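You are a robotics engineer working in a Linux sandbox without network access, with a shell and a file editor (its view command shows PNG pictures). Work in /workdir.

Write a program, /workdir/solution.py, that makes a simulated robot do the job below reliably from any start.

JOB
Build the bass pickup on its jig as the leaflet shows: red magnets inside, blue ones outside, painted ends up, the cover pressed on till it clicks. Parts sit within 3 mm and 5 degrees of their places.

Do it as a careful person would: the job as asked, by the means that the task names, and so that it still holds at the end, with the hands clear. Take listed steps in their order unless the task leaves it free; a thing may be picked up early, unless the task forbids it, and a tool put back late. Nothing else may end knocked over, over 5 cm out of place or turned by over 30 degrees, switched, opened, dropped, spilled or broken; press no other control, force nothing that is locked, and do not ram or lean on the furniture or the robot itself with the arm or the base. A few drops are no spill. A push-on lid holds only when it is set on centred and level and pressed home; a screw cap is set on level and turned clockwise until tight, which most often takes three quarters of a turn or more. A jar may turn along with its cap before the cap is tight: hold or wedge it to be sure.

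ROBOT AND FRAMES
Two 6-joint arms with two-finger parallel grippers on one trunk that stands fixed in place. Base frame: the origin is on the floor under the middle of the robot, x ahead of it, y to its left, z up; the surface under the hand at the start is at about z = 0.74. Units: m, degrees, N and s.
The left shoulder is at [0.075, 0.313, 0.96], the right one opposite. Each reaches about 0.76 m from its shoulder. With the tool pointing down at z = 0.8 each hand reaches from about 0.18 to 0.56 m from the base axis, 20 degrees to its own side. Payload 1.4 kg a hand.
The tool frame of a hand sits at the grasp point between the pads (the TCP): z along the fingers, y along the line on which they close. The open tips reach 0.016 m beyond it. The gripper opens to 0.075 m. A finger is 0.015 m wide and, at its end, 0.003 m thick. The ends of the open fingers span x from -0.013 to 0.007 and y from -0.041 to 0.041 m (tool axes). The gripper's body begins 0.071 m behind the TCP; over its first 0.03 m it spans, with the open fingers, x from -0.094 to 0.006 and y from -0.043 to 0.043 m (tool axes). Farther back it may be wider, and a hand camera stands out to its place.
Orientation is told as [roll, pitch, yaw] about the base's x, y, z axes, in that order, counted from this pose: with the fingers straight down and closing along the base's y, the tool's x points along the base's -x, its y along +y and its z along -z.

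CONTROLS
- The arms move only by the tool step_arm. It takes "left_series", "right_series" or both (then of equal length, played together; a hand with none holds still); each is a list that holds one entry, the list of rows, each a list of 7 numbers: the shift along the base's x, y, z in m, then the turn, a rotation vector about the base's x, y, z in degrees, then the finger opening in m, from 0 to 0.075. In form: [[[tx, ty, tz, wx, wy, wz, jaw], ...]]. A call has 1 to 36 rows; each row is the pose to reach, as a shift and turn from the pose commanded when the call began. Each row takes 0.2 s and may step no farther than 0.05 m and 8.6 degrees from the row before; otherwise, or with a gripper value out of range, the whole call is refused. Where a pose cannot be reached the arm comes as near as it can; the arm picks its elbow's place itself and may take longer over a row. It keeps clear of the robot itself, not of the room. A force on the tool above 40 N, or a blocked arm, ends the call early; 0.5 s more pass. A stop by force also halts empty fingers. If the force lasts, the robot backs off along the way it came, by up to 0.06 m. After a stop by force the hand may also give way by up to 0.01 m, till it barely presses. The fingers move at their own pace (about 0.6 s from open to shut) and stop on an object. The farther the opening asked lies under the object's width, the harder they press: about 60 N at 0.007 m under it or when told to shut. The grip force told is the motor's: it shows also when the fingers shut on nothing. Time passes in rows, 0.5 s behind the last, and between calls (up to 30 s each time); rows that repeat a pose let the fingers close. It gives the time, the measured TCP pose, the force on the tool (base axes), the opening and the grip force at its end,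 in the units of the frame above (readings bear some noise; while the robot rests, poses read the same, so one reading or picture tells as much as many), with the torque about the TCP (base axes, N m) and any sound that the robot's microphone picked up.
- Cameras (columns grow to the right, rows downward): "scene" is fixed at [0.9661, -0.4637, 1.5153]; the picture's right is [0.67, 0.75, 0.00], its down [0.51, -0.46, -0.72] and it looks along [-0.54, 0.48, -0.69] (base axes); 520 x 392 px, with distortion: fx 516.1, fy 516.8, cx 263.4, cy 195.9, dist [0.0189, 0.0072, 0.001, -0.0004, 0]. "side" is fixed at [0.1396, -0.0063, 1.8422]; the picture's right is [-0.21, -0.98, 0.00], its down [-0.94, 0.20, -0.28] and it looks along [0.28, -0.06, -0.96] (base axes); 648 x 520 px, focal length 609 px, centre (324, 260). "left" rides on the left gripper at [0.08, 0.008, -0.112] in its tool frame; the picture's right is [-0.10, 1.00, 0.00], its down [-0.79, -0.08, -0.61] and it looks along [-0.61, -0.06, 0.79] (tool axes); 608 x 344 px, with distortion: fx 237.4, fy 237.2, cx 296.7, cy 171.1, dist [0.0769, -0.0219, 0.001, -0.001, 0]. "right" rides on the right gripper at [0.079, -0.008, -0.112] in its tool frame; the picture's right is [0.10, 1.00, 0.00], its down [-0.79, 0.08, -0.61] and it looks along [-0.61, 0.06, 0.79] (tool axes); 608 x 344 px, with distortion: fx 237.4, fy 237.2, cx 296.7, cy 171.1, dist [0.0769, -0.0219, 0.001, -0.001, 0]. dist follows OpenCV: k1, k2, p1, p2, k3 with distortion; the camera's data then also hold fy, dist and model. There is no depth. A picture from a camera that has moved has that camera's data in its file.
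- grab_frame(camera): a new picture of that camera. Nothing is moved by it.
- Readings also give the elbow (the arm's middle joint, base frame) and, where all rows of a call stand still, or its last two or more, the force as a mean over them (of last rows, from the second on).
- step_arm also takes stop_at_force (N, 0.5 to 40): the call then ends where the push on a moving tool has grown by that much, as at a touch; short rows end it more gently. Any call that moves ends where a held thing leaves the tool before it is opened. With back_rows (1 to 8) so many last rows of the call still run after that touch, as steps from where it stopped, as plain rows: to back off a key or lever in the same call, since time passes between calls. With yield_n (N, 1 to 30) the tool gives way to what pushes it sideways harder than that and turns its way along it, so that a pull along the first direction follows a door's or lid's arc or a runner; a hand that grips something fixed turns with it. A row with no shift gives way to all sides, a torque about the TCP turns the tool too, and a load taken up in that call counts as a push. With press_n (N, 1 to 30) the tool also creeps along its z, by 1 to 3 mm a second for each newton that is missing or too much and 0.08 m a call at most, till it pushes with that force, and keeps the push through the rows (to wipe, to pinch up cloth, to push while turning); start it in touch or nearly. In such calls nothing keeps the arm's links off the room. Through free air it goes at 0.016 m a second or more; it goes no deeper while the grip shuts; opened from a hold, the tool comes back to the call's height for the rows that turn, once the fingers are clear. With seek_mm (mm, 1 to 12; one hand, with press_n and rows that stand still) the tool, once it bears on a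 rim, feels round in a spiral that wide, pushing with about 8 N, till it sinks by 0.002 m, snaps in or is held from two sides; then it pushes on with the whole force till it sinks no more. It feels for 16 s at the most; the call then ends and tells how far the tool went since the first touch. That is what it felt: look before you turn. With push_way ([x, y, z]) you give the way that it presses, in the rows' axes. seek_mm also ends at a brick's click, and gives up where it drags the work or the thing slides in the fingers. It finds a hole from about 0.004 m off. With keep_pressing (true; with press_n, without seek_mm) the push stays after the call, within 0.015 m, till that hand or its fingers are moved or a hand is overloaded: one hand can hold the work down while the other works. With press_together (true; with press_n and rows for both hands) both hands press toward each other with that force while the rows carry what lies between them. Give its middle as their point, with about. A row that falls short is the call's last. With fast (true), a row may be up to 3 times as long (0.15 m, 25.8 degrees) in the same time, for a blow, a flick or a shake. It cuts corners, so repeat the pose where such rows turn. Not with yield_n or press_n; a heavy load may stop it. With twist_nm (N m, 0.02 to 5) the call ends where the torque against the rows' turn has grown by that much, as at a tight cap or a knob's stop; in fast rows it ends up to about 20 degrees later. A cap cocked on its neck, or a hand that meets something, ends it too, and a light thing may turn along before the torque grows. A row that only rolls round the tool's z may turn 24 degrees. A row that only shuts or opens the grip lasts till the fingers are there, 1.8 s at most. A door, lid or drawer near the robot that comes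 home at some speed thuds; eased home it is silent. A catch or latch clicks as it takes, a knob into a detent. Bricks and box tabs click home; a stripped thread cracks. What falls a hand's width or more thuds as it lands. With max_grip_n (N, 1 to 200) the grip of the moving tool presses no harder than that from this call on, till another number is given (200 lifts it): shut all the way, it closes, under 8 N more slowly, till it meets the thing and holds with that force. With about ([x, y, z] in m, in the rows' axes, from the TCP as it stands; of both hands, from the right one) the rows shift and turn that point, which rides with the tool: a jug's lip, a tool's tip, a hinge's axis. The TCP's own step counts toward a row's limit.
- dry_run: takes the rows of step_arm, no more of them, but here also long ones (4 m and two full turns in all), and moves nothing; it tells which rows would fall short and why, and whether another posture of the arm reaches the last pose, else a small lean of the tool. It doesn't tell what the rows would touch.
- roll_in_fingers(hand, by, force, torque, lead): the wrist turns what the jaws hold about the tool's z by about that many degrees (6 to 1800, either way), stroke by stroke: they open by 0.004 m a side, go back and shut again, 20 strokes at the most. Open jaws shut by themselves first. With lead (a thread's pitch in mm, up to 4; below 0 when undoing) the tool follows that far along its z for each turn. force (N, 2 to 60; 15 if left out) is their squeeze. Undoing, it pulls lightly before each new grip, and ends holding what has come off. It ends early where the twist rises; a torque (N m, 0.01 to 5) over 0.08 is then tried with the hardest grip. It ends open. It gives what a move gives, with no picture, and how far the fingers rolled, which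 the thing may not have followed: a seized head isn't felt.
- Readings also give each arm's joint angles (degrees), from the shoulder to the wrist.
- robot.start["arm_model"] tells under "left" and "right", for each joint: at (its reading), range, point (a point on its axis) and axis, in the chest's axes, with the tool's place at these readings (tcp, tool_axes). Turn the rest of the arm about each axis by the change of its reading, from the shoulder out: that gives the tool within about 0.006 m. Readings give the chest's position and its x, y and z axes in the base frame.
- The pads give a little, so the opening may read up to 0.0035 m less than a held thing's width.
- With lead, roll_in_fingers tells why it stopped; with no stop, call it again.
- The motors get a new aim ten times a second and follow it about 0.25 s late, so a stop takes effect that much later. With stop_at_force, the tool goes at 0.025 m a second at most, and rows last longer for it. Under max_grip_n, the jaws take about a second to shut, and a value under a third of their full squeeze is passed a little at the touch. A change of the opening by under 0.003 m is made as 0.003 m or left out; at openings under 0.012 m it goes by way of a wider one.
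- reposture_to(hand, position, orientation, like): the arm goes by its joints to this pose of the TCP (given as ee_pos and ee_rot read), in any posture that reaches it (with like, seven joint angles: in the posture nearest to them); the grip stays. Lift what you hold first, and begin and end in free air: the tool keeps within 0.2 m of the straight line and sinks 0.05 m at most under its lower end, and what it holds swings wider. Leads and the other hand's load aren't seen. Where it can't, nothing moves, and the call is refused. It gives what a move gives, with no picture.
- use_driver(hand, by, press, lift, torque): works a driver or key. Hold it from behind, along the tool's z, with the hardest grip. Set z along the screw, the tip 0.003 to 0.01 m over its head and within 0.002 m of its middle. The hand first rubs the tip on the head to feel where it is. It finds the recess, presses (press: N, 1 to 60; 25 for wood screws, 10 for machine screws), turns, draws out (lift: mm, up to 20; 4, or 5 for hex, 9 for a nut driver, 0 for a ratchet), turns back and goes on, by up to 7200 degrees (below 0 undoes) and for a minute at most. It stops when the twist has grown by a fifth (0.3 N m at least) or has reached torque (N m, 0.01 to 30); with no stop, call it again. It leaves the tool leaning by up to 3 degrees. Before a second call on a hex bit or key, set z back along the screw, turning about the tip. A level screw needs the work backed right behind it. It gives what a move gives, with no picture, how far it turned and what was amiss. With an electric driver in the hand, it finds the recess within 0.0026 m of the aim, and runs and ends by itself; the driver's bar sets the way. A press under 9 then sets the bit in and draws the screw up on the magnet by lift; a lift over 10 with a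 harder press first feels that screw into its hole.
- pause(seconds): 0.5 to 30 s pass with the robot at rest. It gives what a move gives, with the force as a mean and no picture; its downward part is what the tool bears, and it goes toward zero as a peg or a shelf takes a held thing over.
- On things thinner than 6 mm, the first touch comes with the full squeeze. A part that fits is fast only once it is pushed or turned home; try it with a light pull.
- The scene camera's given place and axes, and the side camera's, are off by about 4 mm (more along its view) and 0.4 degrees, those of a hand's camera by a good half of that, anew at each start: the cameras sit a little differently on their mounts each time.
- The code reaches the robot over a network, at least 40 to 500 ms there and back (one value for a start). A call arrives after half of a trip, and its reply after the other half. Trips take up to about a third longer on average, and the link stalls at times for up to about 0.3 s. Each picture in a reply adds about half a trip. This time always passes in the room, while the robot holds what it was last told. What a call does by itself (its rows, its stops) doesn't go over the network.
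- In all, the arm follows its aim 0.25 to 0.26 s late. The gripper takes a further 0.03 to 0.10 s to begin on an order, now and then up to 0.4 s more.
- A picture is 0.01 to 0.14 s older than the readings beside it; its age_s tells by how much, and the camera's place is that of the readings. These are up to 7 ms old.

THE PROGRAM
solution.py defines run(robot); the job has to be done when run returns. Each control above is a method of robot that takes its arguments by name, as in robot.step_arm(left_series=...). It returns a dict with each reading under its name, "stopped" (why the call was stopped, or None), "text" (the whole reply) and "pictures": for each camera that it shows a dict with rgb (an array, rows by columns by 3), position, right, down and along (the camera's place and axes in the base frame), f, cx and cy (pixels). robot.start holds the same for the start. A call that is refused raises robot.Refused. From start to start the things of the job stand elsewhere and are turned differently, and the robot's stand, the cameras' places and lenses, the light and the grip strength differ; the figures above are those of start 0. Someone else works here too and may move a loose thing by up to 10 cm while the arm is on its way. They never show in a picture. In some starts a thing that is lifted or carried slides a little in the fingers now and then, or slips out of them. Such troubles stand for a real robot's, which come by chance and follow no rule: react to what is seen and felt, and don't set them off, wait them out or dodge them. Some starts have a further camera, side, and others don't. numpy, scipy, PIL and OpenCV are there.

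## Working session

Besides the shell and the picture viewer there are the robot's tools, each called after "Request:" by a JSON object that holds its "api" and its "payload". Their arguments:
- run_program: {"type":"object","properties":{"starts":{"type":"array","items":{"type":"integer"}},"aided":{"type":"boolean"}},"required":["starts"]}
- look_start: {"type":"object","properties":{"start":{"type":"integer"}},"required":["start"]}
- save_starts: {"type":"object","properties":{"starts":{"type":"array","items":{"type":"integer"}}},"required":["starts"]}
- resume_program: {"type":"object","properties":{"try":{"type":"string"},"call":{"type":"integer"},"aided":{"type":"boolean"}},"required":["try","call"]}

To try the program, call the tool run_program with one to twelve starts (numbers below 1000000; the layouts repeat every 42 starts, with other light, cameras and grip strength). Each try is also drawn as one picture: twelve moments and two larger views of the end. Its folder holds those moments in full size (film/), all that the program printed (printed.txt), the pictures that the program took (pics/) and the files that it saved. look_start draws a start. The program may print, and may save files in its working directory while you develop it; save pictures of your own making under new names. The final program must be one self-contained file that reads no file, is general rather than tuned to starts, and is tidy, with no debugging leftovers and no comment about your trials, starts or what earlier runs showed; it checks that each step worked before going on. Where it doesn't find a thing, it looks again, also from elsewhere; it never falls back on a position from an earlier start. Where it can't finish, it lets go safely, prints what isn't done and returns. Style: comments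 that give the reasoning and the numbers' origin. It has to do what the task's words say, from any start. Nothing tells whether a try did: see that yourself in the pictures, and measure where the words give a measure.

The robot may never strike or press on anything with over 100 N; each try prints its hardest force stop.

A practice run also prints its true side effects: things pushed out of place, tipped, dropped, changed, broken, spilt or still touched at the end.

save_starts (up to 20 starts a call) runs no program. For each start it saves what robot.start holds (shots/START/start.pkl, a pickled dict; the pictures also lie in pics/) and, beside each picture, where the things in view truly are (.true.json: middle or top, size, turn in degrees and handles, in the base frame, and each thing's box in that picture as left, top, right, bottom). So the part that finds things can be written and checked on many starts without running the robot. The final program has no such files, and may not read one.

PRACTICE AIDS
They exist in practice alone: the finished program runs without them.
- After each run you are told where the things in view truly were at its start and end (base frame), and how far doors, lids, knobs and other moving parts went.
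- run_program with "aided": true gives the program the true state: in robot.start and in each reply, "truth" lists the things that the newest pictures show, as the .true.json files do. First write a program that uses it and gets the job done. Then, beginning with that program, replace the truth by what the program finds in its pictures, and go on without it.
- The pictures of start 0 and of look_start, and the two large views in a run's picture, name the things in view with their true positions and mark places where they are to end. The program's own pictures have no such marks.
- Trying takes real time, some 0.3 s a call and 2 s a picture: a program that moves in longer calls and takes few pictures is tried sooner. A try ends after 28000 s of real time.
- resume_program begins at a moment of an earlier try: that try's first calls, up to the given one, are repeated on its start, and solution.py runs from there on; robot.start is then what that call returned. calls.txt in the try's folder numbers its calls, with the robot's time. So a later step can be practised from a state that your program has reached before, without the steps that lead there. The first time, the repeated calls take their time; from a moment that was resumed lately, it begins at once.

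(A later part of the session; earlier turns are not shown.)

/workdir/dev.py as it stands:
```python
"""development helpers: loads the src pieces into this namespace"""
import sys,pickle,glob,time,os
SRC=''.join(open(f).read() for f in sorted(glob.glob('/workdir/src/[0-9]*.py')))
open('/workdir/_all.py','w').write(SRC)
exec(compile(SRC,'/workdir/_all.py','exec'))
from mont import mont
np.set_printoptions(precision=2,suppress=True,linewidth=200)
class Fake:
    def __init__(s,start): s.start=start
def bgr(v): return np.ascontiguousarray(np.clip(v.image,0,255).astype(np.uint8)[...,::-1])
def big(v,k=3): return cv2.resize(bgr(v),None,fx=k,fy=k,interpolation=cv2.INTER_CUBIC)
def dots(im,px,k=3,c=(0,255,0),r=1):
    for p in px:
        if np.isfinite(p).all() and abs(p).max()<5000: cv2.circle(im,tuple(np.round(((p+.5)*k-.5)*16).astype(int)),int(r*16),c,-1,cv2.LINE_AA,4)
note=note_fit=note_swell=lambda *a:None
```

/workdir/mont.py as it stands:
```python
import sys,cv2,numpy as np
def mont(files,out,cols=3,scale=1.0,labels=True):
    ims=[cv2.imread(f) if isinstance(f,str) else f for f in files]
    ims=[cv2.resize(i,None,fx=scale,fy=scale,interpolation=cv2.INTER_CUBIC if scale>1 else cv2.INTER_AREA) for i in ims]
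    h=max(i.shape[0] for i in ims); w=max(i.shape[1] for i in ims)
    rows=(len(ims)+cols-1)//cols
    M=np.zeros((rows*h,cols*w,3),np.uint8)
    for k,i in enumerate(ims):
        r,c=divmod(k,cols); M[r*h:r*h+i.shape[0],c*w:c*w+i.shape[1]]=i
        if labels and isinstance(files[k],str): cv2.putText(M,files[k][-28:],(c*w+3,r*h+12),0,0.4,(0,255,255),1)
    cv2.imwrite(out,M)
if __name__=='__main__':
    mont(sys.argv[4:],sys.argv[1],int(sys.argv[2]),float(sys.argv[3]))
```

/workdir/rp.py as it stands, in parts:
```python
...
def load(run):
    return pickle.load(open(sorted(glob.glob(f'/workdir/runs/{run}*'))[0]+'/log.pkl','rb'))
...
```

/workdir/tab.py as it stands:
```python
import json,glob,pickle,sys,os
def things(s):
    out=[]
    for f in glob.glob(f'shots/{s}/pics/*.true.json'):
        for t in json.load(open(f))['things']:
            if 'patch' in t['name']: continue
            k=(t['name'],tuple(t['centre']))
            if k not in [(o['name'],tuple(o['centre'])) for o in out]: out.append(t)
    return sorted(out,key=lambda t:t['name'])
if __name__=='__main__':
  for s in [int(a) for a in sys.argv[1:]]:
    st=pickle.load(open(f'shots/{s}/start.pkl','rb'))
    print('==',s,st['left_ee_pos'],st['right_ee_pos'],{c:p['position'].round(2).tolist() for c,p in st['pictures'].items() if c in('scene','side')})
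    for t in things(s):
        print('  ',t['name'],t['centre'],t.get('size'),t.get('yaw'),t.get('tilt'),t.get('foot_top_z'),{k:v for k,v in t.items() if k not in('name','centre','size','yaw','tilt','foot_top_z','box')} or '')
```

```bash
cd /workdir && cat src/6_job.py
```

```text
# ---------------------------------------------------------------- the job

MOVED_A_LITTLE = spread(6, 6, 1, 2, 2, 6)
JUST_GRIPPED = spread(1.2, 1.2, 1.2, 0.7, 2.5, 0.5)     # the pads leave a plate free to turn about y only
MAGNET_GRIPPED = spread(0.5, 0.3, 0.5, 0.4, 0.6, 0.01)  # pictures tell little of its depth and tilt
SLIPPED = spread(5, 1, 5, 1, 8, 1)
MAGNET_SLIPPED = spread(1.5, 0.3, 5, 0.4, 6, 0.01)
JUST_LEFT = spread(1.2, 1.2, 3, 2.5, 2.5, 1.5)
MAGNET_LEFT = spread(0.5, 0.5, 3, 1, 1, 0.01)
GRIP = 45.0                         # N
AIMS = [(0, 0), (0, 0), (0.8, 0), (-0.8, 0), (0, 0.6), (0, -0.6), (0, 0)]     # beside the guides, try by try
SETBACKS = 7                        # so many are put up with for one part
ROUNDS = 90                         # four times what the job takes without any

# Places from which the table is looked over, in rounds: back from the jig, across to the hand's
# own side, height, and yaw toward the other side.
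LOOKOUTS = ([(110, 90, 890, 0), (110, 220, 890, 0), (110, 330, 890, 0)],
            [(200, 360, 880, 0), (200, 190, 880, 0), (200, 30, 880, 0)],
            [(70, 10, 860, 30), (60, 160, 860, 40), (50, 290, 860, 40), (70, 420, 870, 40)])


class Builder:
    """Carries the job out, one part after the other."""

    def __init__(self, robot):
        self.bench = bench = Bench()
        self.arms = [Arm(robot, name, bench.belief) for name in ("left", "right")]
        self.parked = set(self.arms)
        self.random, self.setbacks = np.random.default_rng(0), 0        # setbacks at the present step
        self.seated = {}            # seat: the part that has been seen to sit in it
        baseplate, coil = bench.plates[:2]
        # The leaflet's steps. The baseplate rests on a pad 1.1 mm over the jig. Guides: the jig's
        # pins, the baseplate's pins, the coil's bores, the red magnets, the top plate's rim.
        self.steps = {
            "baseplate": [Seat("brass", bench.jig, flat(0, 0, 16.1), 11)],
            "coil": [Seat("copper", baseplate, flat(0, 0, 5), 10)],
            "magnets": [Seat(colour, coil, flat(x, 0, 0), 14) for x, colour in zip(BORES, ("blue", "red", "red", "blue"))],
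            "top plate": [Seat("black", coil, flat(0, 0, 14), 12)],
            "cover": [Seat("cream", baseplate, flat(0, 0, 5), 18)],
        }

    # -- getting about

    def travel(self, arm, goal):
        """Takes the hand to a pose by way of the air over the parts. The way is made higher, and
        drawn back from the leaflet, until it passes everything with room to spare."""
        if arm in self.parked:
            for other in self.arms:
                self.park(other)
            self.parked.discard(arm)
            arm.command_known = False
        arm.settle_command()
        start, body, ways = arm.pose(), arm.body(), []
        if arm.joints(goal)[1] < -3:
            raise Trouble(f"the {arm.name} arm does not reach that far")
        for back, height in ((0, 0), (0, 790), (0, 815), (0, 850), (50, 850), (110, 880), (170, 910)):
            out, over = (rigid((-back, 0, max(0, height - (apply(pose, body[:, :3])[:, 2] - body[:, 3]).min()))) @ pose
                         for pose in (start, goal))
            up, down = np.vstack([arm.q, arm.line(start, out)]), np.vstack([arm.line(over, goal), arm.within_limits(arm.joints(goal)[0])])
            path = np.vstack([up, np.linspace(up[-1], down[0], 40), down])
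            spare = self.bench.clearance(arm.spheres(path, body))
            # Far from its ends the way needs more room, as the arm trails its aim at speed.
            to_ends = np.min([norm((arm.pose(path) - pose)[:, :3, 3], axis=1) for pose in (start, goal)], 0)
            wanted = np.minimum(min(spare[0], spare[-1], 8) - 1 + to_ends / 6, 22)
            ways.append(((spare - wanted).min(), path[1:]))
            if ways[-1][0] >= 0:
                break
        self.must(arm, arm.follow(max(ways, key=lambda way: way[0])[1]))

    def park(self, arm):
        if arm not in self.parked:
            self.travel(arm, tool_pose((260, 400 * arm.side, 940)))
            self.parked.add(arm)

    @staticmethod
    def must(arm, done):
        if arm.load and arm.gap < arm.load.shape.size[1] - 5:
            raise Trouble(f"the {arm.load.name} slipped out of the fingers")
        if not done:
            raise Trouble(f"the {arm.name} arm stopped short: {arm.reply['stopped'] or 'out of reach'}")

    # -- looking

    def survey(self):
        """Looks over the table with both hands and finds all loose parts anew, from more places
        as long as something is missing."""
        bench, views, adrift = self.bench, [], []
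        for part in bench.boards + bench.plates + bench.magnets:
            if part not in self.seated.values():
                bench.forget(part)
        try:
            for lookouts in LOOKOUTS:
                for arm in sorted(self.arms, key=self.parked.__contains__):
                    for back, across, height, yaw in lookouts:
                        x, y = (520, 0) if bench.jig.pose is None else bench.jig.pose[:2, 3]
                        self.travel(arm, arm.within_reach(tool_pose((x - back, y + arm.side * across, height), -arm.side * yaw * DEG)))
                        views.append(arm.look())
                        if not bench.sight_jig(views[-1]) and bench.jig.pose is None:
                            adrift.append(views[-1])
                if bench.jig.pose is not None:
                    while adrift:
                        bench.sight_jig(adrift.pop())
                    bench.find_slabs(views)
                    if bench.leaflet is None:
                        bench.find_leaflet(views)
                    bench.find_magnets(views)
                    note("survey", *[f"\n  {t.name} {t.pose[:3, 3].round(1)} {yaw_of(t.pose) / DEG:.0f} {tilt_of(t.pose) / DEG:.0f}" for t in bench.known()])
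                    if all(part.pose is not None for part in bench.plates + bench.magnets):
                        return
        finally:
            for view in views:
                bench.belief.drop(view)

    def look(self, arm, part=None, slack=np.zeros((6, 6))):
        """Takes a picture and measures the part in the hand, the things near it and, last, the
        given part, whose fit is returned."""
        bench, view = self.bench, arm.look()
        try:
            if arm.load:
                foot = np.r_[(arm.pose() @ arm.hold)[:3, 3], 0]
                if arm.load.shape.kind == "plate" or bench.clearance(foot[None]) > 15:      # a bore's rim can pass for a magnet's
                    self.measure_load(arm, view)
                view.held = [(arm.load.shape, inv(arm.mount) @ arm.hold)]
            for thing in bench.known():
                if thing is not part and norm((thing.pose - arm.pose())[:2, 3]) < thing.shape.size[0] / 2 + 70:
                    bench.measure(view, thing)
            if part:
                fit = bench.measure(view, part)
                return fit if fit.good or not slack.any() else bench.measure(view, part, slack=slack)
        finally:
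            bench.belief.drop(view)

    def measure_load(self, arm, view):
        """The part is taken to lie as it was gripped, unless it fits much better as if it had
        slid. The fingers often shade it, so its colour doesn't count here."""
        shape, expected = arm.load.shape.in_air, inv(arm.mount) @ arm.gripped
        doubt, slipped = (JUST_GRIPPED, SLIPPED) if shape.kind == "plate" else (MAGNET_GRIPPED, MAGNET_SLIPPED)
        if shape.kind == "lying":       # it only goes to the table, and is seen end on
            return
        fit = view.polish(shape, inv(arm.mount) @ arm.hold, expected, doubt, ())
        if fit.edges < 0.8:
            fit = max(fit, view.fit(shape, expected, doubt), key=lambda fit: fit.edges)
        if fit.edges < 0.6:
            slid, top = view.fit(shape, expected, slipped), shape.size[2] * UP
            moved = norm(view.project(point(slid.pose, top)) - view.project(point(fit.pose, top)))
            if slid.edges > max(fit.edges + 0.3, 0.7) and (shape.kind == "plate" or moved > 2):
                fit = slid
        if fit.edges < 0.5 and shape.kind == "plate":
            raise Trouble(f"the {arm.load.name} is not seen in the hand")
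        note_fit(view, shape, fit)
        arm.hold, change = arm.mount @ fit.pose, to_twist(inv(expected) @ fit.pose)
        if change @ np.linalg.solve(doubt, change) > 12 and fit.edges > 0.7:
            note("slid", change)
            arm.gripped = arm.hold

    # -- taking a part

    def take(self, route):
        bench, arm, part = self.bench, route.arm, route.part
        _, width, height = part.shape.size
        arm.opening, arm.snapped = width + PLAY_TO_TAKE, False
        self.travel(arm, drawn_back(route.tool, 60))
        if not self.look(arm, part, MOVED_A_LITTLE).good:
            raise Trouble(f"the {part.name} is not where it was")
        low = height < 6 or part.shape.kind == "lying"      # the fingertips go down to what it lies on
        self.descend(arm, part, route.turn @ route.grasp, min(height, 12) + 10, (-2.5, 0.6) if low else (-2, 1.6),
                     {"plate": 4, "upright": 1.8, "lying": 2.5}[part.shape.kind], 3)
        short = apply(inv(part.pose) @ arm.pose(), TIP_CORNERS)[:, 2].min()
        if height < 6 and short > 0.5:      # nearly shut, the fingers get lower beside a propped plate
            arm.opening = width + 3
            self.must(arm, arm.slide_to(lifted(arm.pose(), -short), free=False))
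        hold = inv(arm.pose()) @ part.pose @ route.turn
        self.must(arm, arm.grip(0, max_grip_n=GRIP))
        note("gap", arm.gap)
        if not width - 4 < arm.gap < width + 1.5:
            raise Trouble(f"the fingers did not close on the {part.name}")
        # The pads centre the part and square it with themselves.
        hold[:3, :3] = rigid(turn=np.cross(hold[:3, 1], (0, np.sign(hold[1, 1]), 0)))[:3, :3] @ hold[:3, :3]
        hold[1, 3] = 0
        arm.load, arm.hold, arm.gripped = part, hold, hold
        bench.forget(part)
        self.must(arm, arm.slide_to(lifted(arm.pose(), 30)))
        self.look(arm)
        note("hold", to_twist(inv(hold) @ arm.hold))

    def descend(self, arm, part, tool, rise, heights, along, across):
        """Brings the empty hand down by rise to a pose in the part's axes: to between two heights
        from it, and within so much along and across the fingers. What a descent misses is
        allowed for in the next."""
        (low, high), allowance = heights, np.zeros(3)
        up = (drawn_back(part.pose @ tool, 1) - part.pose @ tool)[:3, 3]
        middle = (low + high) / 2 * up
        for attempt in range(7):
            self.must(arm, arm.slide_to(drawn_back(part.pose @ tool, rise)))
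            if not self.look(arm, part, MOVED_A_LITTLE).good and attempt:
                raise Trouble(f"the {part.name} is not where it was")
            self.must(arm, arm.slide_to(rigid(allowance + middle) @ part.pose @ tool, free=low + high > -1))
            self.look(arm, part)
            error, closing = point(arm.pose(), FINGERTIP) - point(part.pose @ tool, FINGERTIP), arm.pose()[:3, 1]
            note("descend", part.name, error, error @ closing)
            if (low - 0.25 * attempt < error @ up < high + 0.15 * attempt and abs(error @ closing) < across
                    and abs(error @ np.cross(closing, up)) < along + 0.2 * attempt):
                return
            allowance -= 0.5 * np.clip(error - middle, -4, 4)
        raise Trouble(f"the fingers do not get down to the {part.name}")

    # -- setting it down

    def way_down(self, arm, seat):
        """The least cost of bringing the held part to a seat, the part's turn there, and how high
        it is let go: higher than planned if it lies deeper in the hand than planned."""
        shape = arm.load.shape
        drops = seat.drop + np.arange(4)
        tools = np.array([lifted(seat.pose, drop) @ symmetries(shape) @ inv(arm.hold) for drop in drops])
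        costs = effort(self.bench, arm, tools, shape.size[1] + PLAY_TO_LEAVE, None) + 1.5 * (drops[:, None] - seat.drop)
        drop, turn = np.unravel_index(costs.argmin(), costs.shape)
        return costs.min(), symmetries(shape)[turn], drops[drop]

    def deliver(self, arm, seat):
        """Brings the held part onto its guides and leaves it there."""
        part = arm.load
        for attempt in range(len(AIMS)):
            cost, turn, drop = self.way_down(arm, seat)
            note("deliver", cost, drop)
            if cost >= NEVER:
                raise Trouble(f"the {part.name} lies so in the hand that it can't go to its seat")
            self.travel(arm, lifted(seat.pose, seat.entry + 26) @ turn @ inv(arm.hold))
            self.look(arm)
            if self.thread(arm, seat, turn, attempt) and self.lower(arm, seat, turn, drop):
                self.leave(arm, seat.pose @ turn, seat.base)
                note("left", part.name, *seat.offset_of(part.pose, part.shape))
                return
            self.must(arm, arm.slide_to(lifted(arm.pose(), 16), free=False))
        raise Trouble(f"the {part.name} does not go down")

    def lower(self, arm, seat, turn, drop):
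        """Takes the held part down its guides to where it is let go, with a light push if it rubs."""
        above = seat.offset_of(arm.pose() @ arm.hold, arm.load.shape)[1]
        for force in (0, 4):
            if above < drop + 1.5:
                return True
            if force:
                self.must(arm, arm.push(arm.hold[:3, 3], force))
            else:
                self.must(arm, arm.slide_to(lifted(seat.pose, drop - 1.5) @ turn @ inv(arm.hold), pace=4, free=False))
            self.look(arm)
            above = seat.offset_of(arm.pose() @ arm.hold, arm.load.shape)[1]
            note("down", *seat.offset_of(arm.pose() @ arm.hold, arm.load.shape))
        return above < seat.entry - 5

    def set_down(self, arm, seats):
        """Puts the held part on the table, at the handiest of the seats. If it lies so in the
        hand that none suits, it goes down as it hangs."""
        (cost, turn, drop), seat = min(((self.way_down(arm, seat), seat) for seat in seats), key=lambda way: way[0][0])
        tool, part = lifted(seat.pose, drop) @ turn @ inv(arm.hold), arm.load
        note("deliver", cost, drop)
        if cost >= NEVER:
            tool, body = arm.within_reach(rigid((seat.pose - arm.pose())[:3, 3]) @ arm.pose()), arm.body()
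            tool = lifted(tool, TABLE - (apply(tool, body[:, :3])[:, 2] - body[:, 3]).min())
        self.travel(arm, lifted(tool, 22))
        self.look(arm)
        self.must(arm, arm.slide_to(lifted(tool, -2), pace=5, free=False))
        self.must(arm, arm.push(FINGERTIP, 1.0))
        pose = arm.pose() @ arm.hold
        note("down", pose[:3, 3], tilt_of(pose) / DEG)
        if part.shape.kind == "lying" and tilt_of(pose) > 60 * DEG:
            pose, part.shape = rigid(point(pose, (part.shape.size[0] / 2, 0, 6))), UPRIGHT_MAGNET[part.shape.colour]
        self.leave(arm, flat(*pose[:2, 3], TABLE, yaw_of(pose)), self.bench.jig, MOVED_A_LITTLE)
        note("left", part.name, part.pose[:3, 3])

    def leave(self, arm, pose, base, slack=np.zeros((6, 6))):
        """Lets go of the held part and makes sure that it is then at that pose."""
        part = arm.load
        self.let_go(arm)
        self.bench.put(part, pose, JUST_LEFT if part.shape.kind == "plate" else MAGNET_LEFT, base)
        if not self.look(arm, part, slack).good:
            raise Trouble(f"the {part.name} is not where it was left")

    def let_go(self, arm):
        """Opens just clear of what is between the fingers, rises, and then opens wide."""
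        arm.load = None
        self.must(arm, arm.grip(max(arm.opening, arm.gap + PLAY_TO_LEAVE + 1)))
        self.must(arm, arm.slide_to(lifted(arm.pose(), 30)))
        self.must(arm, arm.grip(75))

    def thread(self, arm, seat, turn, attempt):
        """Brings the held part from over its guides onto them. Moves of the whole arm scatter by
        more than the lead-ins catch. So the wrist alone lines the part up, allowing for the arc
        on which the shoulder alone then lowers it. If it stays on top, it is pushed and wiggled."""
        shape = arm.load.shape
        reach = shape.size[0] / 2 - 6
        moving = [1, 3, 4, 5][:3 + (reach > 0)]
        steered = [0, 1, 2, 5][:len(moving)]
        entry = seat.offset @ turn @ flat(*AIMS[attempt], seat.entry)

        def measure():
            """The part's twist from the entry, the joints' turns to there, the wrist's share in mm."""
            self.look(arm)
            off = to_twist(inv(seat.base.pose @ entry) @ arm.pose() @ arm.hold)
            rates, change = arm.rates(arm.pose() @ arm.hold, arm.true()), np.zeros(6)
            wanted = -off
            wanted[2] = min(wanted[2] - 0.5, 0)
            change[moving] = np.linalg.solve(rates[np.ix_(steered, moving)], wanted[steered])
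            note("thread", off, change / DEG)
            return off, change, rates * change * WRIST

        def on_guides(off):
            """Deeper than it could get on top of them. An error along the line of sight shows both beside and below."""
            beside = norm(off[:2])
            return beside < 5 and off[2] + reach * abs(off[4]) < -2.5 - max(beside - 1.5, 0)

        self.must(arm, arm.slide_to(lifted(seat.base.pose @ entry, 4.5) @ inv(arm.hold)))
        for step in range(10):
            off, change, shares = measure()
            x, y, *_, yaw = shares.sum(1)
            if norm(off[3:5]) > 4 * DEG or reach * abs(off[4]) > 2:
                return False
            if np.hypot(x, abs(y) + reach * abs(yaw)) < 0.5 + 0.08 * step or off[2] - reach * abs(off[4]) < 0.3:
                break
            self.must(arm, arm.trim(change * (np.maximum(norm(shares[:2], axis=0), reach * abs(shares[5])) > 0.3)))
        for force in (0, 3, 6):
            if on_guides(off) or off[2] < 1 and norm(off[:2]) > 3.5:
                break
            if force:
                self.must(arm, arm.push(arm.hold[:3, 3], force, change * WRIST, wiggle=2))
            else:
                self.must(arm, arm.dip(change[1] + 0.6 * DEG))
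            off, change, _ = measure()
        note("threaded" if on_guides(off) else "missed")
        return on_guides(off)

    def press(self, part, seat):
        """Presses on the middle of a part that is on its guides, with both fingertips and in
        steps of rising force, till it clicks."""
        bench, (_, width, height) = self.bench, part.shape.size
        corners = lower_corner(LEANS)
        tools = np.array([tool_pose((0, 0, height), 0, lean) @ rigid(-corner) for lean, corner in zip(LEANS, corners)])
        tools, gap = symmetries(part.shape)[:, None] @ tools, max(width - 13, 0)
        costs = np.array([effort(bench, arm, lifted(part.pose @ tools, 1), gap, part) + ((LEANS - 4 * DEG) / (15 * DEG)) ** 2 for arm in self.arms])
        which, turn, lean = np.unravel_index(costs.argmin(), costs.shape)
        arm, tool = self.arms[which], tools[turn, lean]
        note("press", arm.name, LEANS[lean] / DEG, costs.min())
        if costs.min() >= NEVER:
            raise Trouble(f"no hand can press on the {part.name}")
        arm.opening = gap
        self.travel(arm, lifted(part.pose @ tool, 40))
        self.look(arm, part)
        self.descend(arm, part, tool, 16, (-3, 0.6), 4, 2)
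        for force in (4, 10, 15, 20, 24, 28, 32, 35, 38) if part.shape is COVER else (4, 8):
            if not self.snapped:
                done = arm.push(corners[lean], force, wiggle=2 * (force < 9))
                note("pushed", force, arm.reply[arm.name + "_wrist_force"], arm.swell, point(inv(seat.pose) @ arm.pose(), corners[lean]))
                if not done:
                    break
        arm.settle_command()
        arm.ease()
        self.let_go(arm)
        bench.belief.loosen(part, JUST_LEFT)
        self.look(arm, part)
        note("pressed", *seat.offset_of(part.pose, part.shape))

    @property
    def snapped(self):
        return any(arm.snapped for arm in self.arms)

    # -- the whole job

    def open_seats(self):
        """The empty seats of the first step that isn't done."""
        for seats in self.steps.values():
            if any(seat not in self.seated for seat in seats):
                return [seat for seat in seats if seat not in self.seated]
        return []

    def advance(self, seats):
        """Does the next thing toward filling one of the seats."""
        bench = self.bench
        parts = [part for part in bench.plates + bench.magnets if part.pose is not None and part not in self.seated.values()
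                 and any(seat.colour == part.shape.colour for seat in seats)]
        if not parts:
            raise Trouble(f"the {seats[0].colour} part is not found")
        for part, seat in ((part, seat) for part in parts for seat in seats if seat.colour == part.shape.colour):
            beside, above, turned = seat.offset_of(part.pose, part.shape)
            if beside < 2 and above < seat.entry - 3 and turned < 8 * DEG and part.shape.kind != "lying":
                if part.shape is COVER:
                    if not self.snapped:
                        self.press(part, seat)
                    if not self.snapped:
                        raise Trouble("the cover does not click")
                elif above > (1.8 if part.shape.kind == "plate" else 4):
                    self.press(part, seat)
                    if seat.offset_of(part.pose, part.shape)[1] > above - 1:
                        break
                    return
                self.seat(part, seat)
                return
        route = plan(bench, self.arms, parts, seats, lambda shape: self.random.random(shape) * 4 * self.setbacks)
        note("route", route.part.name, describe(route))
        if route.cost >= NEVER:
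            raise Trouble(f"no hand gets at the {route.part.name}")
        self.take(route)
        if route.seat.entry:
            self.deliver(route.arm, route.seat)
        else:
            self.set_down(route.arm, [route.seat])

    def seat(self, part, seat):
        """Notes that a part sits in its seat, which then tells its pose best."""
        poses = seat.pose @ symmetries(part.shape)
        self.bench.put(part, poses[norm(turn_of(inv(poses) @ part.pose), axis=1).argmin()], SEATED, seat.base)
        self.seated[seat], self.setbacks = part, 0

    def free_hands(self):
        """After a setback: a part that is still held is set down on the table."""
        for arm in self.arms:
            if arm not in self.parked and (arm.load or arm.opening < 75):
                arm.settle_command()
                if arm.load and arm.grip(0) and arm.gap > arm.load.shape.size[1] - 5:
                    self.must(arm, arm.slide_to(lifted(arm.pose(), 35)))
                    self.set_down(arm, table_seats(self.bench, arm.load))
                else:
                    self.let_go(arm)

    def build(self):
        """Works through the steps. After a setback it frees the hands and looks everything over anew."""
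        sure = False
        for _ in range(ROUNDS):
            if not self.open_seats() or self.setbacks >= SETBACKS:
                return
            try:
                if not sure:
                    self.free_hands()
                    self.survey()
                    sure = True
                self.advance(self.open_seats())
            except Trouble as trouble:
                print("Setback:", trouble)
                note("TROUBLE", trouble)
                self.setbacks, sure = self.setbacks + 1, False

    def finish(self):
        """Leaves the hands empty and clear of the work, and tells how far the job has got."""
        for action in [self.free_hands] + [lambda arm=arm: self.park(arm) for arm in self.arms]:
            for _ in range(3):
                try:
                    action()
                    break
                except Trouble as trouble:
                    print("While clearing away:", trouble)
        undone = [name for name, seats in self.steps.items() if any(seat not in self.seated for seat in seats)]
        print("Not done: " + ", ".join(undone) if undone else "The pickup is built and its cover has clicked.")


def run(robot):
    builder = Builder(robot)
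    try:
        builder.build()
    finally:
        builder.finish()
```

```bash
cd /workdir && cat nt.sh && cat devwrap.py && cat replay.py && grep -n "TROUBLE\|route\|left\|press" runs/027_start3/notes.txt | cut -c1-170
```

```text
#!/bin/bash
# nt.sh run [from to] [all]: the notes of a run, briefly
f=runs/$1/notes.txt; a=${2:-0}; b=${3:-9999}
awk -v a=$a -v b=$b '/^\[/{n=substr($1,2)+0} n>=a&&n<=b' $f | if [ -z "$4" ]; then grep -v -E "thread |descend|^  |^\[[0-9]+\] (gap|hold|deliver|down|threaded|survey)"; else cat; fi | sed -E 's/np.float64//g; s/  +/ /g' | cut -c1-150


# ================================================================ development wrapper
import pickle as _pickle, time as _time, traceback as _tb, os as _os
np.set_printoptions(precision=2, suppress=True, linewidth=170, floatmode="fixed")
_STATE = {"calls": 0, "log": [], "shots": 0}
DRAW = True


def note(*items):
    out = []
    for i in items:
        if isinstance(i, np.ndarray) and i.shape == (6,) and not (items[-1] is i and items[0] == "thread"):
            i = i / [1, 1, 1, DEG, DEG, DEG]
        out.append(f"{i:.2f}" if isinstance(i, float) else str(i))
    print(f"[{_STATE['calls']}]", *out, flush=True, file=_STATE.get("out"))


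def describe(r):
    T = r.tool
    return (f"{r.arm.name} c{r.cost:.1f} lean{np.arcsin(-r.grasp[0, 2] * np.sign(r.grasp[1, 1])) / DEG:.0f} x{point(r.grasp, FINGERTIP)[0]:.0f} "
            f"z{point(r.grasp, FINGERTIP)[2]:.1f} yaw{np.arctan2(-T[0, 1], T[1, 1]) / DEG:.0f}" + ("" if r.seat.entry else f" ->rest {r.seat.pose[:2, 3].round()}"))


def _pack(reply):
    reply = dict(reply)
    reply["pictures"] = {c: dict(p, rgb=cv2.imencode(".png", p["rgb"])[1]) for c, p in (reply.get("pictures") or {}).items()}
    return reply


class _Logged:
    def __init__(self, robot):
        self.robot, self.start, self.Refused = robot, robot.start, robot.Refused
        _STATE["log"].append(("start", {}, _pack(robot.start)))

    def __getattr__(self, name):
        def call(**kw):
            reply = getattr(self.robot, name)(**kw)
            _STATE["calls"] += 1
            _STATE["log"].append((name, kw, _pack(reply)))
            if reply.get("stopped") or any(w in reply["text"] for w in ("click", "thud", "crack", "sound", "heard", "out of reach")):
                note("!!", reply.get("stopped"), "|", [l[:200] for l in reply["text"].split("\n") if not l.startswith(("left_", "right_", "chest", "t:", "stopped")) and "joints allow" not in l])
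            return reply
        return call


_fit, _polish = View.fit, View.polish


def _logged_fit(self, shape, expected, covariance, blockers=()):
    fit = _fit(self, shape, expected, covariance, blockers)
    fit.swell = getattr(self, "swell", 0)
    self.__dict__.setdefault("fits", []).append((shape, fit, blockers))
    return fit


View.fit = _logged_fit


def note_swell(view, shape, swell):
    view.swell = swell


def note_fit(view, shape, fit):
    view.__dict__.setdefault("fits", []).append((shape, fit, ()))


_look = Arm.look


def _draw(view):
    k = 2
    im = cv2.resize(np.ascontiguousarray(np.clip(view.image, 0, 255).astype(np.uint8)[..., ::-1]), None, fx=k, fy=k, interpolation=cv2.INTER_CUBIC)
    row = 0
    for shape, fit, blockers in getattr(view, "fits", [])[-12:]:
        if fit.seen > 0:
            c = (0, 255, 0) if fit.good else (0, 0, 255)
            for p in view.outline(shape, fit.pose, blockers)[1]:
                cv2.circle(im, tuple(np.round(((p + .5) * k - .5) * 16).astype(int)), 14, c, -1, cv2.LINE_AA, 4)
            row += 1
            cv2.putText(im, f"{shape.colour} e{fit.edges:.2f} c{fit.colour:.2f} s{fit.seen:.2f} z{fit.surprise:.0f}", (4, 18 * row), 0, 0.55, c, 1, cv2.LINE_AA)
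    _os.makedirs("fits", exist_ok=True)
    cv2.imwrite(f"fits/{view.call:03d}.jpg", im, [cv2.IMWRITE_JPEG_QUALITY, 88])


def _logged_look(self):
    if DRAW and _STATE.get("view") is not None:
        _draw(_STATE["view"])
    view = _look(self)
    view.call, _STATE["view"] = _STATE["calls"], view
    return view


Arm.look = _logged_look
_run = run


def run(robot):
    t0 = _time.process_time()
    _out = open("notes.txt", "w") if not _STATE.get("replay") else None
    _STATE["out"] = _out
    try:
        _run(_Logged(robot))
    except Exception:
        print(_tb.format_exc()[-400:])
    finally:
        if DRAW and _STATE.get("view") is not None:
            _draw(_STATE["view"])
        if not _STATE.get("replay"):
            _pickle.dump(_STATE["log"], open("log.pkl", "wb"))
        print(f"cpu {_time.process_time() - t0:.0f} s, calls {_STATE['calls']}, t {_STATE['log'][-1][2].get('t')}")
"""replay(run): runs the run's own solution.py (or the present src) against its log, keeping all views"""
import sys,glob,pickle,os,cv2
def replay(run,current=False,upto=10**9,quiet=True,hook=None,keep=()):
    d=sorted(glob.glob(f'/workdir/runs/{run}*'))[0];L=pickle.load(open(d+'/log.pkl','rb'));g={'__name__':'sol'}
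    src=''.join(open(f).read() for f in sorted(glob.glob('/workdir/src/[0-9]*.py'))+['/workdir/devwrap.py']) if current else open(d+'/solution.py').read()
    exec(compile(src,'sol','exec'),g);g['DRAW']=False;g['_STATE']['replay']=True
    if quiet:g['print']=lambda *a,**k:None
    def unpack(r):
        r=dict(r);r['pictures']={c:dict(p,rgb=cv2.imdecode(p['rgb'],1)) for c,p in r['pictures'].items()};return r
    class End(BaseException):pass
    class R:
        start=unpack(L[0][2]);k=0;Refused=type('Refused',(Exception,),{})
        def __getattr__(s,n):
            def call(**kw):
                R.k+=1
                if R.k>=len(L) or R.k>upto or L[R.k][0]!=n:raise End()
                return unpack(L[R.k][2])
            return call
    V={};ol=g['Arm'].look
    def look(self):
        v=ol(self);v.arm=self
        if R.k in keep:V[R.k]=v
        return v
    g['Arm'].look=look
    oi=g['Builder'].__init__
    def init(self,r):g['builder']=self;oi(self,r)
    g['Builder'].__init__=init
    if hook:hook(g)
    try:g['run'](R())
    except End:pass
    g['V']=V;g['L']=L;g['k']=R.k
    return g
13:[15] route baseplate left c9.3 lean-40 x-18 z2.8 yaw26
24:[47] left baseplate 0.36 -0.71 0.01
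25:[47] route coil right c6.0 lean-48 x-10 z8.6 yaw-25
30:[59] !! stopped in row 6 (right hand): the held thing left the tool; the commanded pose is now the measured one | []
31:[59] TROUBLE the coil slipped out of the fingers
44:[78] route coil right c6.5 lean-44 x-10 z8.2 yaw-15
55:[106] left coil 0.84 -0.90 0.01
56:[106] route blue magnet right c1.8 lean32 x-2 z13.2 yaw120
72:[143] left blue magnet 0.47 6.20 0.01
73:[143] press right 32.00 3.94
77:[156] pressed 0.90 10.72 0.01
78:[156] route blue magnet right c1.9 lean32 x-2 z13.2 yaw-105
149:[292] TROUBLE the blue magnet does not go down
152:[304] left blue magnet [393.05  -0.78 740.99]
165:[319] route blue magnet left c1.3 lean24 x-2 z12.9 yaw45
179:[349] left blue magnet 0.86 2.30 0.02
180:[349] route red magnet right c2.5 lean32 x-2 z16.2 yaw120
196:[388] left red magnet 0.42 4.00 0.02
197:[388] press right 28.00 4.23
201:[403] pressed 1.02 10.51 0.01
202:[403] route red magnet right c2.5 lean32 x-2 z16.2 yaw105
277:[549] TROUBLE the red magnet does not go down
280:[559] left red magnet [386.97  -5.42 741.56]
293:[574] route red magnet right c5.9 lean52 x-2 z6.7 yaw-86 ->rest [352.00  78.00]
295:[584] TROUBLE the red magnet is not where it was
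308:[601] route red magnet left c2.3 lean28 x-2 z16.0 yaw75
325:[637] left red magnet 0.66 8.47 0.01
326:[637] press left 32.00 4.56
328:[645] TROUBLE the red magnet is not where it was
341:[662] route red magnet right c1000001.8 lean-36 x-1 z5.2 yaw10 ->rest [392.00  -2.00]
342:[662] TROUBLE no hand gets at the red magnet
355:[676] route red magnet right c2.6 lean-44 x-2 z6.0 yaw51 ->rest [392.00  -2.00]
365:[712] left red magnet [383.49   0.45 740.83]
366:[712] route red magnet right c3.5 lean32 x-2 z16.2 yaw-45
369:[720] TROUBLE the fingers did not close on the red magnet
382:[737] route red magnet left c1.6 lean-36 x-1 z5.2 yaw-44 ->rest [388.00  -2.00]
387:[752] TROUBLE the fingers did not close on the red magnet
400:[769] route red magnet right c5.8 lean-44 x-5 z6.0 yaw-53 ->rest [392.00  -2.00]
408:[795] left red magnet [385.69   2.75 740.38]
409:[795] route red magnet right c2.7 lean32 x-2 z16.2 yaw-45
421:[825] left red magnet 0.64 8.12 0.01
422:[825] press right 32.00 4.52
424:[833] TROUBLE the red magnet is not where it was
```

```bash
cd /workdir && ./nt.sh 027_start3 549 833 a | grep -v "thread\|baseplate\|coil\|top plate\|cover\|board\|jig" | cut -c1-110; cat fc.py | head -30
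```

```text
[549] TROUBLE the red magnet does not go down
[551] deliver 0.00 0.50
[555] down [387.04 -5.42 742.91] 1.84
[559] left red magnet [386.97 -5.42 741.56]
[574] survey 
 blue magnet [566.50 -22.70 762.60] 1 1 
 red magnet [387.70 -5.10 740.00] 0 0 
 red magnet [568.40 8.10 775.50] 94 0 
 blue magnet [566.10 34.10 763.50] 91 2
[574] route red magnet right c5.9 lean52 x-2 z6.7 yaw-86 ->rest [352.00 78.00]
[582] descend red magnet [-3.07 -0.90 -3.50] -3.09
[584] TROUBLE the red magnet is not where it was
[601] survey 
 blue magnet [566.70 -22.40 762.40] 1 1 
 red magnet [388.10 -5.20 740.00] 0 0 
 red magnet [568.00 -6.60 761.50] 0 0 
 blue magnet [566.20 34.30 763.60] 91 2
[601] route red magnet left c2.3 lean28 x-2 z16.0 yaw75
[607] descend red magnet [-0.63 -0.32 -0.42] 0.52
[608] gap 10.40
[610] hold [-0.16 -0.08 -0.07 0.14 0.38 0.00]
[610] deliver 1.03 5.50
[620] missed
[621] deliver 0.94 5.50
[633] down 0.78 1.49 0.00
[637] left red magnet 0.66 8.47 0.01
[637] press left 32.00 4.56
[643] descend red magnet [-4.86 0.59 -3.57] 4.82
[645] TROUBLE the red magnet is not where it was
[662] survey 
 blue magnet [568.00 -25.80 762.50] 0 0 
 red magnet [582.20 14.20 775.70] 10 0 
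 red magnet [578.90 3.30 775.00] 41 0 
 blue magnet [567.90 31.00 763.60] 90 1
[662] route red magnet right c1000001.8 lean-36 x-1 z5.2 yaw10 ->rest [392.00 -2.00]
[662] TROUBLE no hand gets at the red magnet
[676] survey 
 blue magnet [567.90 -25.70 762.50] 0 0 
 red magnet [579.60 6.60 775.20] 51 0 
 red magnet [555.20 39.70 775.60] 0 0 
 blue magnet [567.80 31.10 763.50] 90 1
[676] route red magnet right c2.6 lean-44 x-2 z6.0 yaw51 ->rest [392.00 -2.00]
[684] descend red magnet [-0.78 3.70 6.59] 3.02
[688] descend red magnet [ 1.65 -1.82 5.43] -2.43
[692] descend red magnet [-1.63 -1.92 2.13] 0.02
[696] descend red magnet [-2.38 1.31 1.62] 2.68
[700] descend red magnet [ 1.49 -2.78 0.82] -2.92
[701] gap 10.40
[703] hold [-0.00 -0.00 0.00 0.00 0.00 -0.00]
[703] deliver 0.00 0.50
[708] down [390.00 -5.75 741.89] 75.82
[712] left red magnet [383.49 0.45 740.83]
[712] route red magnet right c3.5 lean32 x-2 z16.2 yaw-45
[719] descend red magnet [-0.95 0.35 -0.51] -0.43
[720] gap 0.00
[720] TROUBLE the fingers did not close on the red magnet
[737] survey 
 blue magnet [567.40 -25.40 762.30] 0 0 
 red magnet [395.20 -10.10 740.00] -44 1 
 red magnet [562.90 20.20 775.40] 0 0 
 blue magnet [567.20 31.30 763.00] 90 1
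[737] route red magnet left c1.6 lean-36 x-1 z5.2 yaw-44 ->rest [388.00 -2.00]
[743] descend red magnet [-2.91 4.22 0.33] 1.03
[747] descend red magnet [ 0.79 -3.29 0.02] -1.81
[751] descend red magnet [ 2.29 -0.02 -0.85] 1.57
[752] gap 0.00
[752] TROUBLE the fingers did not close on the red magnet
[769] survey 
 blue magnet [567.10 -25.20 762.30] 1 0 
 red magnet [407.50 -67.40 740.00] -53 0 
 red magnet [565.60 17.20 761.40] 0 0 
 blue magnet [566.90 31.50 763.00] 90 1
[769] route red magnet right c5.8 lean-44 x-5 z6.0 yaw-53 ->rest [392.00 -2.00]
[775] descend red magnet [-0.42 -2.08 1.83] -1.63
[779] descend red magnet [-1.33 -1.35 1.01] -1.89
[783] descend red magnet [-1.35 1.59 0.61] -0.10
[784] gap 10.70
[786] hold [-0.00 0.00 0.00 0.00 -0.00 0.00]
[786] deliver 0.00 0.50
[791] down [391.99 -3.56 751.57] 75.89
[795] left red magnet [385.69 2.75 740.38]
[795] route red magnet right c2.7 lean32 x-2 z16.2 yaw-45
[802] descend red magnet [ 0.04 -0.12 1.78] -0.06
[806] descend red magnet [ 1.63 0.48 -0.21] 1.49
[807] gap 10.40
[809] hold [ 0.09 -0.04 -0.12 0.03 1.21 -0.00]
[809] deliver 1.51 5.50
[825] left red magnet 0.64 8.12 0.01
[825] press right 32.00 4.52
[831] descend red magnet [0.35 1.35 3.25] 0.41
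[833] TROUBLE the red magnet is not where it was
"""fc.py run cols zoom call:x0,y0,x1,y1 ... -> v/m.png (crops of the annotated pictures; box in raw pixels)"""
import sys,glob,cv2
from mont import mont
d=sorted(glob.glob(f'/workdir/runs/{sys.argv[1]}*'))[0];ims=[];z=float(sys.argv[3]);box=None
for a in sys.argv[4:]:
    k=a.split(':')[0];box=list(map(int,a.split(':')[1].split(','))) if ':' in a else box
    k=str(min(int(f[-7:-4]) for f in glob.glob(d+'/fits/*') if int(f[-7:-4])>=int(k)));im=cv2.imread(f'{d}/fits/{int(k):03d}.jpg')
    if box:im=im[2*box[1]:2*box[3],2*box[0]:2*box[2]]
    im=cv2.resize(im,None,fx=z/2,fy=z/2,interpolation=cv2.INTER_CUBIC if z>2 else cv2.INTER_AREA);cv2.putText(im,k,(2,im.shape[0]-4),0,.45,(0,255,255),1);ims.append(im)
mont(ims,'v/m.png',int(sys.argv[2]),1)
```

```bash
cd /workdir && ls runs/027_start3/fits | tr '\n' ' ' | tail -c 700; ls runs/027_start3
```

```text
jpg 620.jpg 623.jpg 625.jpg 627.jpg 629.jpg 631.jpg 633.jpg 637.jpg 639.jpg 641.jpg 643.jpg 645.jpg 650.jpg 652.jpg 654.jpg 658.jpg 660.jpg 662.jpg 664.jpg 666.jpg 668.jpg 672.jpg 674.jpg 676.jpg 680.jpg 682.jpg 684.jpg 686.jpg 688.jpg 690.jpg 692.jpg 694.jpg 696.jpg 698.jpg 700.jpg 703.jpg 706.jpg 712.jpg 715.jpg 717.jpg 719.jpg 725.jpg 727.jpg 729.jpg 733.jpg 735.jpg 737.jpg 739.jpg 741.jpg 743.jpg 745.jpg 747.jpg 749.jpg 751.jpg 757.jpg 759.jpg 761.jpg 765.jpg 767.jpg 769.jpg 771.jpg 773.jpg 775.jpg 777.jpg 779.jpg 781.jpg 783.jpg 786.jpg 789.jpg 795.jpg 798.jpg 800.jpg 802.jpg 804.jpg 806.jpg 809.jpg 811.jpg 813.jpg 815.jpg 817.jpg 819.jpg 821.jpg 825.jpg 827.jpg 829.jpg 831.jpg 833.jpg calls.txt
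film
film.png
fits
log.pkl
notes.txt
pics
printed.txt
solution.py
```

```bash
cd /workdir && ./nt.sh 027_start20 | cut -c1-120 | tail -42; grep -n "jig \[" runs/027_start20/notes.txt | cut -c1-80; python3 tab.py 20 | cut -c1-120
```

```text
[206] missed
[223] missed
[234] missed
[245] missed
[258] missed
[259] TROUBLE the blue magnet does not go down
[269] left blue magnet [387.68 -0.45 741.12]
[283] route blue magnet left c7.8 lean-28 x2 z13.0 yaw-75
[292] slid [ 0.97 -0.01 1.53 0.01 0.15 -0.00]
[306] missed
[323] missed
[346] left blue magnet 0.16 0.53 0.04
[346] route red magnet left c9.8 lean-32 x2 z16.2 yaw-45
[365] slid [ 0.84 -0.13 1.49 0.05 0.29 0.00]
[379] missed
[396] missed
[413] left red magnet 0.07 0.38 0.04
[413] route blue magnet right c12.6 lean4 x-0 z12.5 yaw120 ->rest [390.00 0.00]
[446] left blue magnet [389.96 -0.90 740.50]
[446] route blue magnet left c7.6 lean-28 x2 z13.0 yaw-0
[479] left blue magnet 0.17 -0.15 0.04
[479] route top plate left c18.7 lean-12 x-10 z-0.4 yaw-1 ->rest [390.00 0.00]
[496] left top plate [387.11 -3.13 740.11]
[496] route top plate left c13.3 lean36 x8 z5.7 yaw-135
[506] TROUBLE the top plate lies so in the hand that it can't go to its seat
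[509] !! stopped in row 6 (left hand): the held thing left the tool; the commanded pose is now the measured one | []
[509] TROUBLE the top plate slipped out of the fingers
[529] route top plate left c13.3 lean36 x8 z5.7 yaw69
[541] TROUBLE the top plate lies so in the hand that it can't go to its seat
[551] left top plate [389.69 -1.18 741.45]
[565] route top plate left c16.1 lean36 x-2 z5.7 yaw-135
[578] TROUBLE the top plate lies so in the hand that it can't go to its seat
[589] left top plate [390.55 -1.12 741.29]
[603] route top plate left c15.1 lean36 x8 z7.0 yaw-135
[616] TROUBLE the top plate lies so in the hand that it can't go to its seat
[627] left top plate [389.44 -2.00 741.22]
[641] route top plate left c14.4 lean36 x-10 z5.7 yaw45
[653] TROUBLE the top plate lies so in the hand that it can't go to its seat
[663] left top plate [389.56 -0.98 740.57]
[677] route top plate left c13.5 lean36 x-2 z5.7 yaw45
[689] TROUBLE the top plate lies so in the hand that it can't go to its seat
[699] left top plate [393.77 -1.21 740.12]
2:  jig [570.50  50.60 740.00] -90 0 
133:  jig [579.40  42.50 740.00] -91 0 
252:  jig [578.50  42.10 740.00] -91 0 
273:  jig [578.30  41.90 740.00] -91 0 
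294:  jig [578.10  41.60 740.00] -91 0 
315:  jig [577.90  41.40 740.00] -91 0 
336:  jig [577.70  41.20 740.00] -91 0 
== 20 [0.237, 0.4908, 1.0144] [0.2838, -0.4313, 0.9574] {'scene': [0.15, 0.13, 1.84], 'side': [0.78, 0.61, 1.63]}
   brass baseplate [0.488, 0.351, 0.757] [0.13, 0.042, 0.015] -163.0 8 [0.74, 0.773] 
   copper coil [0.534, -0.182, 0.759] [0.095, 0.03, 0.014] 174.0 0 [0.752, 0.766] 
   magnet board [0.576, -0.165, 0.746] [0.17, 0.135, 0.012] -90.0 0 [0.74, 0.752] 
   pickup cover [0.576, 0.192, 0.76] [0.103, 0.037, 0.021] 0.0 0 [0.75, 0.771] 
   short magnet [0.546, -0.143, 0.756] [0.012, 0.012, 0.023] -90.0 0 [0.745, 0.768] 
   short magnet [0.546, -0.231, 0.756] [0.012, 0.012, 0.023] -90.0 0 [0.745, 0.768] 
   tall magnet [0.497, -0.061, 0.753] [0.012, 0.012, 0.026] -127.0 0 [0.74, 0.766] 
   tall magnet [0.49, -0.127, 0.753] [0.012, 0.012, 0.026] -57.0 0 [0.74, 0.766] 
   top plate [0.576, 0.262, 0.759] [0.096, 0.03, 0.004] 0.0 0 [0.757, 0.761] 
```

```bash
cd /workdir && cat t26.py; python3 - <<'E'
import pickle
s=pickle.load(open('shots/20/start.pkl','rb'))
print(s['arm_model']['left']['range']); print(s['arm_model']['right']['range'])
print(s['arm_model']['left']['point']); print(s['arm_model']['left']['axis']); print(s['arm_model']['left']['at'], s['arm_model']['left']['tcp'])
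E
```

```text
"""offline planning over all layouts: t26.py [steps] [starts]"""
from dev import *
import dev
TR=pickle.load(open('truth.pkl','rb'))
def describe(r):
    T=r.tool;tip=point(r.grasp,FINGERTIP)
    return (f"{r.arm.name[0]}{min(r.cost,99):.1f} l{np.arcsin(-r.grasp[0,2]*np.sign(r.grasp[1,1]))/DEG:.0f} x{tip[0]:.0f} z{tip[2]-7.5*abs(r.grasp[0,2]):.1f}"+(f" y{tip[1]:.0f}" if abs(tip[1])>.3 else "")+(f" r{np.arcsin(r.grasp[2,1])/DEG:.0f}" if abs(r.grasp[2,1])>.01 else "")+("" if r.seat.entry else " REST"))
def setup(s):
    b=Builder(Fake(pickle.load(open(f'shots/{s}/start.pkl','rb'))));B=b.bench;P=TR[s]
    for t in [B.jig]+B.boards+B.plates:B.put(t,P[t.name].copy(),SEATED)
    M=list(P['magnets'])
    for m in B.magnets:
        k=[i for i,x in enumerate(M) if x[0]==m.shape.colour][0];c,ly,Q=M.pop(k);B.put(m,Q,SEATED)
        if ly:m.shape=LYING_MAGNET[c];m.pose=flat(*point(Q,(0,0,11.5))[:2],TABLE,np.arctan2(-Q[1,2],-Q[0,2]))
    x,y=P['jig'][:2,3]
    B.leaflet=Thing('l',Shape((150,440,320),None));B.leaflet.pose=rigid((x+90,y,TABLE),(0,26*DEG,0))@rigid((75,0,0))
    return b
def play(s,steps):
    b=setup(s);B=b.bench;out=[]
    for name,seats in b.steps.items():
        for _ in range(12):
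            free=[x for x in seats if x not in b.seated]
            if not free:break
            parts=[p for p in B.plates+B.magnets if p not in b.seated.values() and any(x.colour==p.shape.colour for x in free)]
            if name[0:3] in steps:
                r=plan(B,b.arms,parts,free,lambda sh:0);out.append(f"{r.part.shape.colour[:3]} {describe(r)}")
                if not r.seat.entry and r.cost<NEVER:
                    P=r.seat.pose;out[-1]+=f" {P[0,3]:.0f},{P[1,3]:.0f} y{np.arctan2(-P[0,1],P[1,1])/DEG:.0f}"
                    if tilt_of(P)>1:r.part.shape=UPRIGHT_MAGNET[r.part.shape.colour];P=rigid(P[:3,3]);out[-1]+=" STAND"
                    B.put(r.part,P,SEATED);continue
                part=r.part
            else:part=parts[0]
            seat=r.seat if name[0:3] in steps and r.seat.entry else [x for x in free if x.colour==part.shape.colour][0]
            part.shape=UPRIGHT_MAGNET.get(part.shape.colour,part.shape);part.pose=seat.pose;b.seat(part,seat)
    return out
if __name__=='__main__':
    steps=sys.argv[1];S=[int(a) for a in sys.argv[2:]] or range(42)
    for s in S:print(s,' | '.join(play(s,steps)),flush=True)
[[-148.0, 173.0], [-88.0, 118.0], [0.0, 0.0], [2.0, 175.0], [-88.0, 88.0], [2.0, 178.0], [-118.0, 118.0]]
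[[-148.0, 173.0], [-88.0, 118.0], [0.0, 0.0], [2.0, 175.0], [-88.0, 88.0], [2.0, 178.0], [-118.0, 118.0]]
[[0.06, 0.3, -0.0409], [0.0752, 0.313, 0.0], [0.0752, 0.313, 0.0], [0.0894, 0.3251, 0.2633], [0.2798, 0.4875, 0.2949], [0.3106, 0.5139, 0.2215], [0.2807, 0.4888, 0.1856]]
[[0.0, 0.0, -1.0], [-0.6492, 0.7606, 0.0], [0.0, 0.0, 0.0], [-0.6492, 0.7606, 0.0], [-0.6492, 0.7606, 0.0], [0.7606, 0.6491, 0.0137], [-0.0035, -0.017, 0.9998]]
[-40.48, 4.05, 0.01, 92.51, 82.65, 90.61, -40.09] [0.2371, 0.4908, 0.0545]
```

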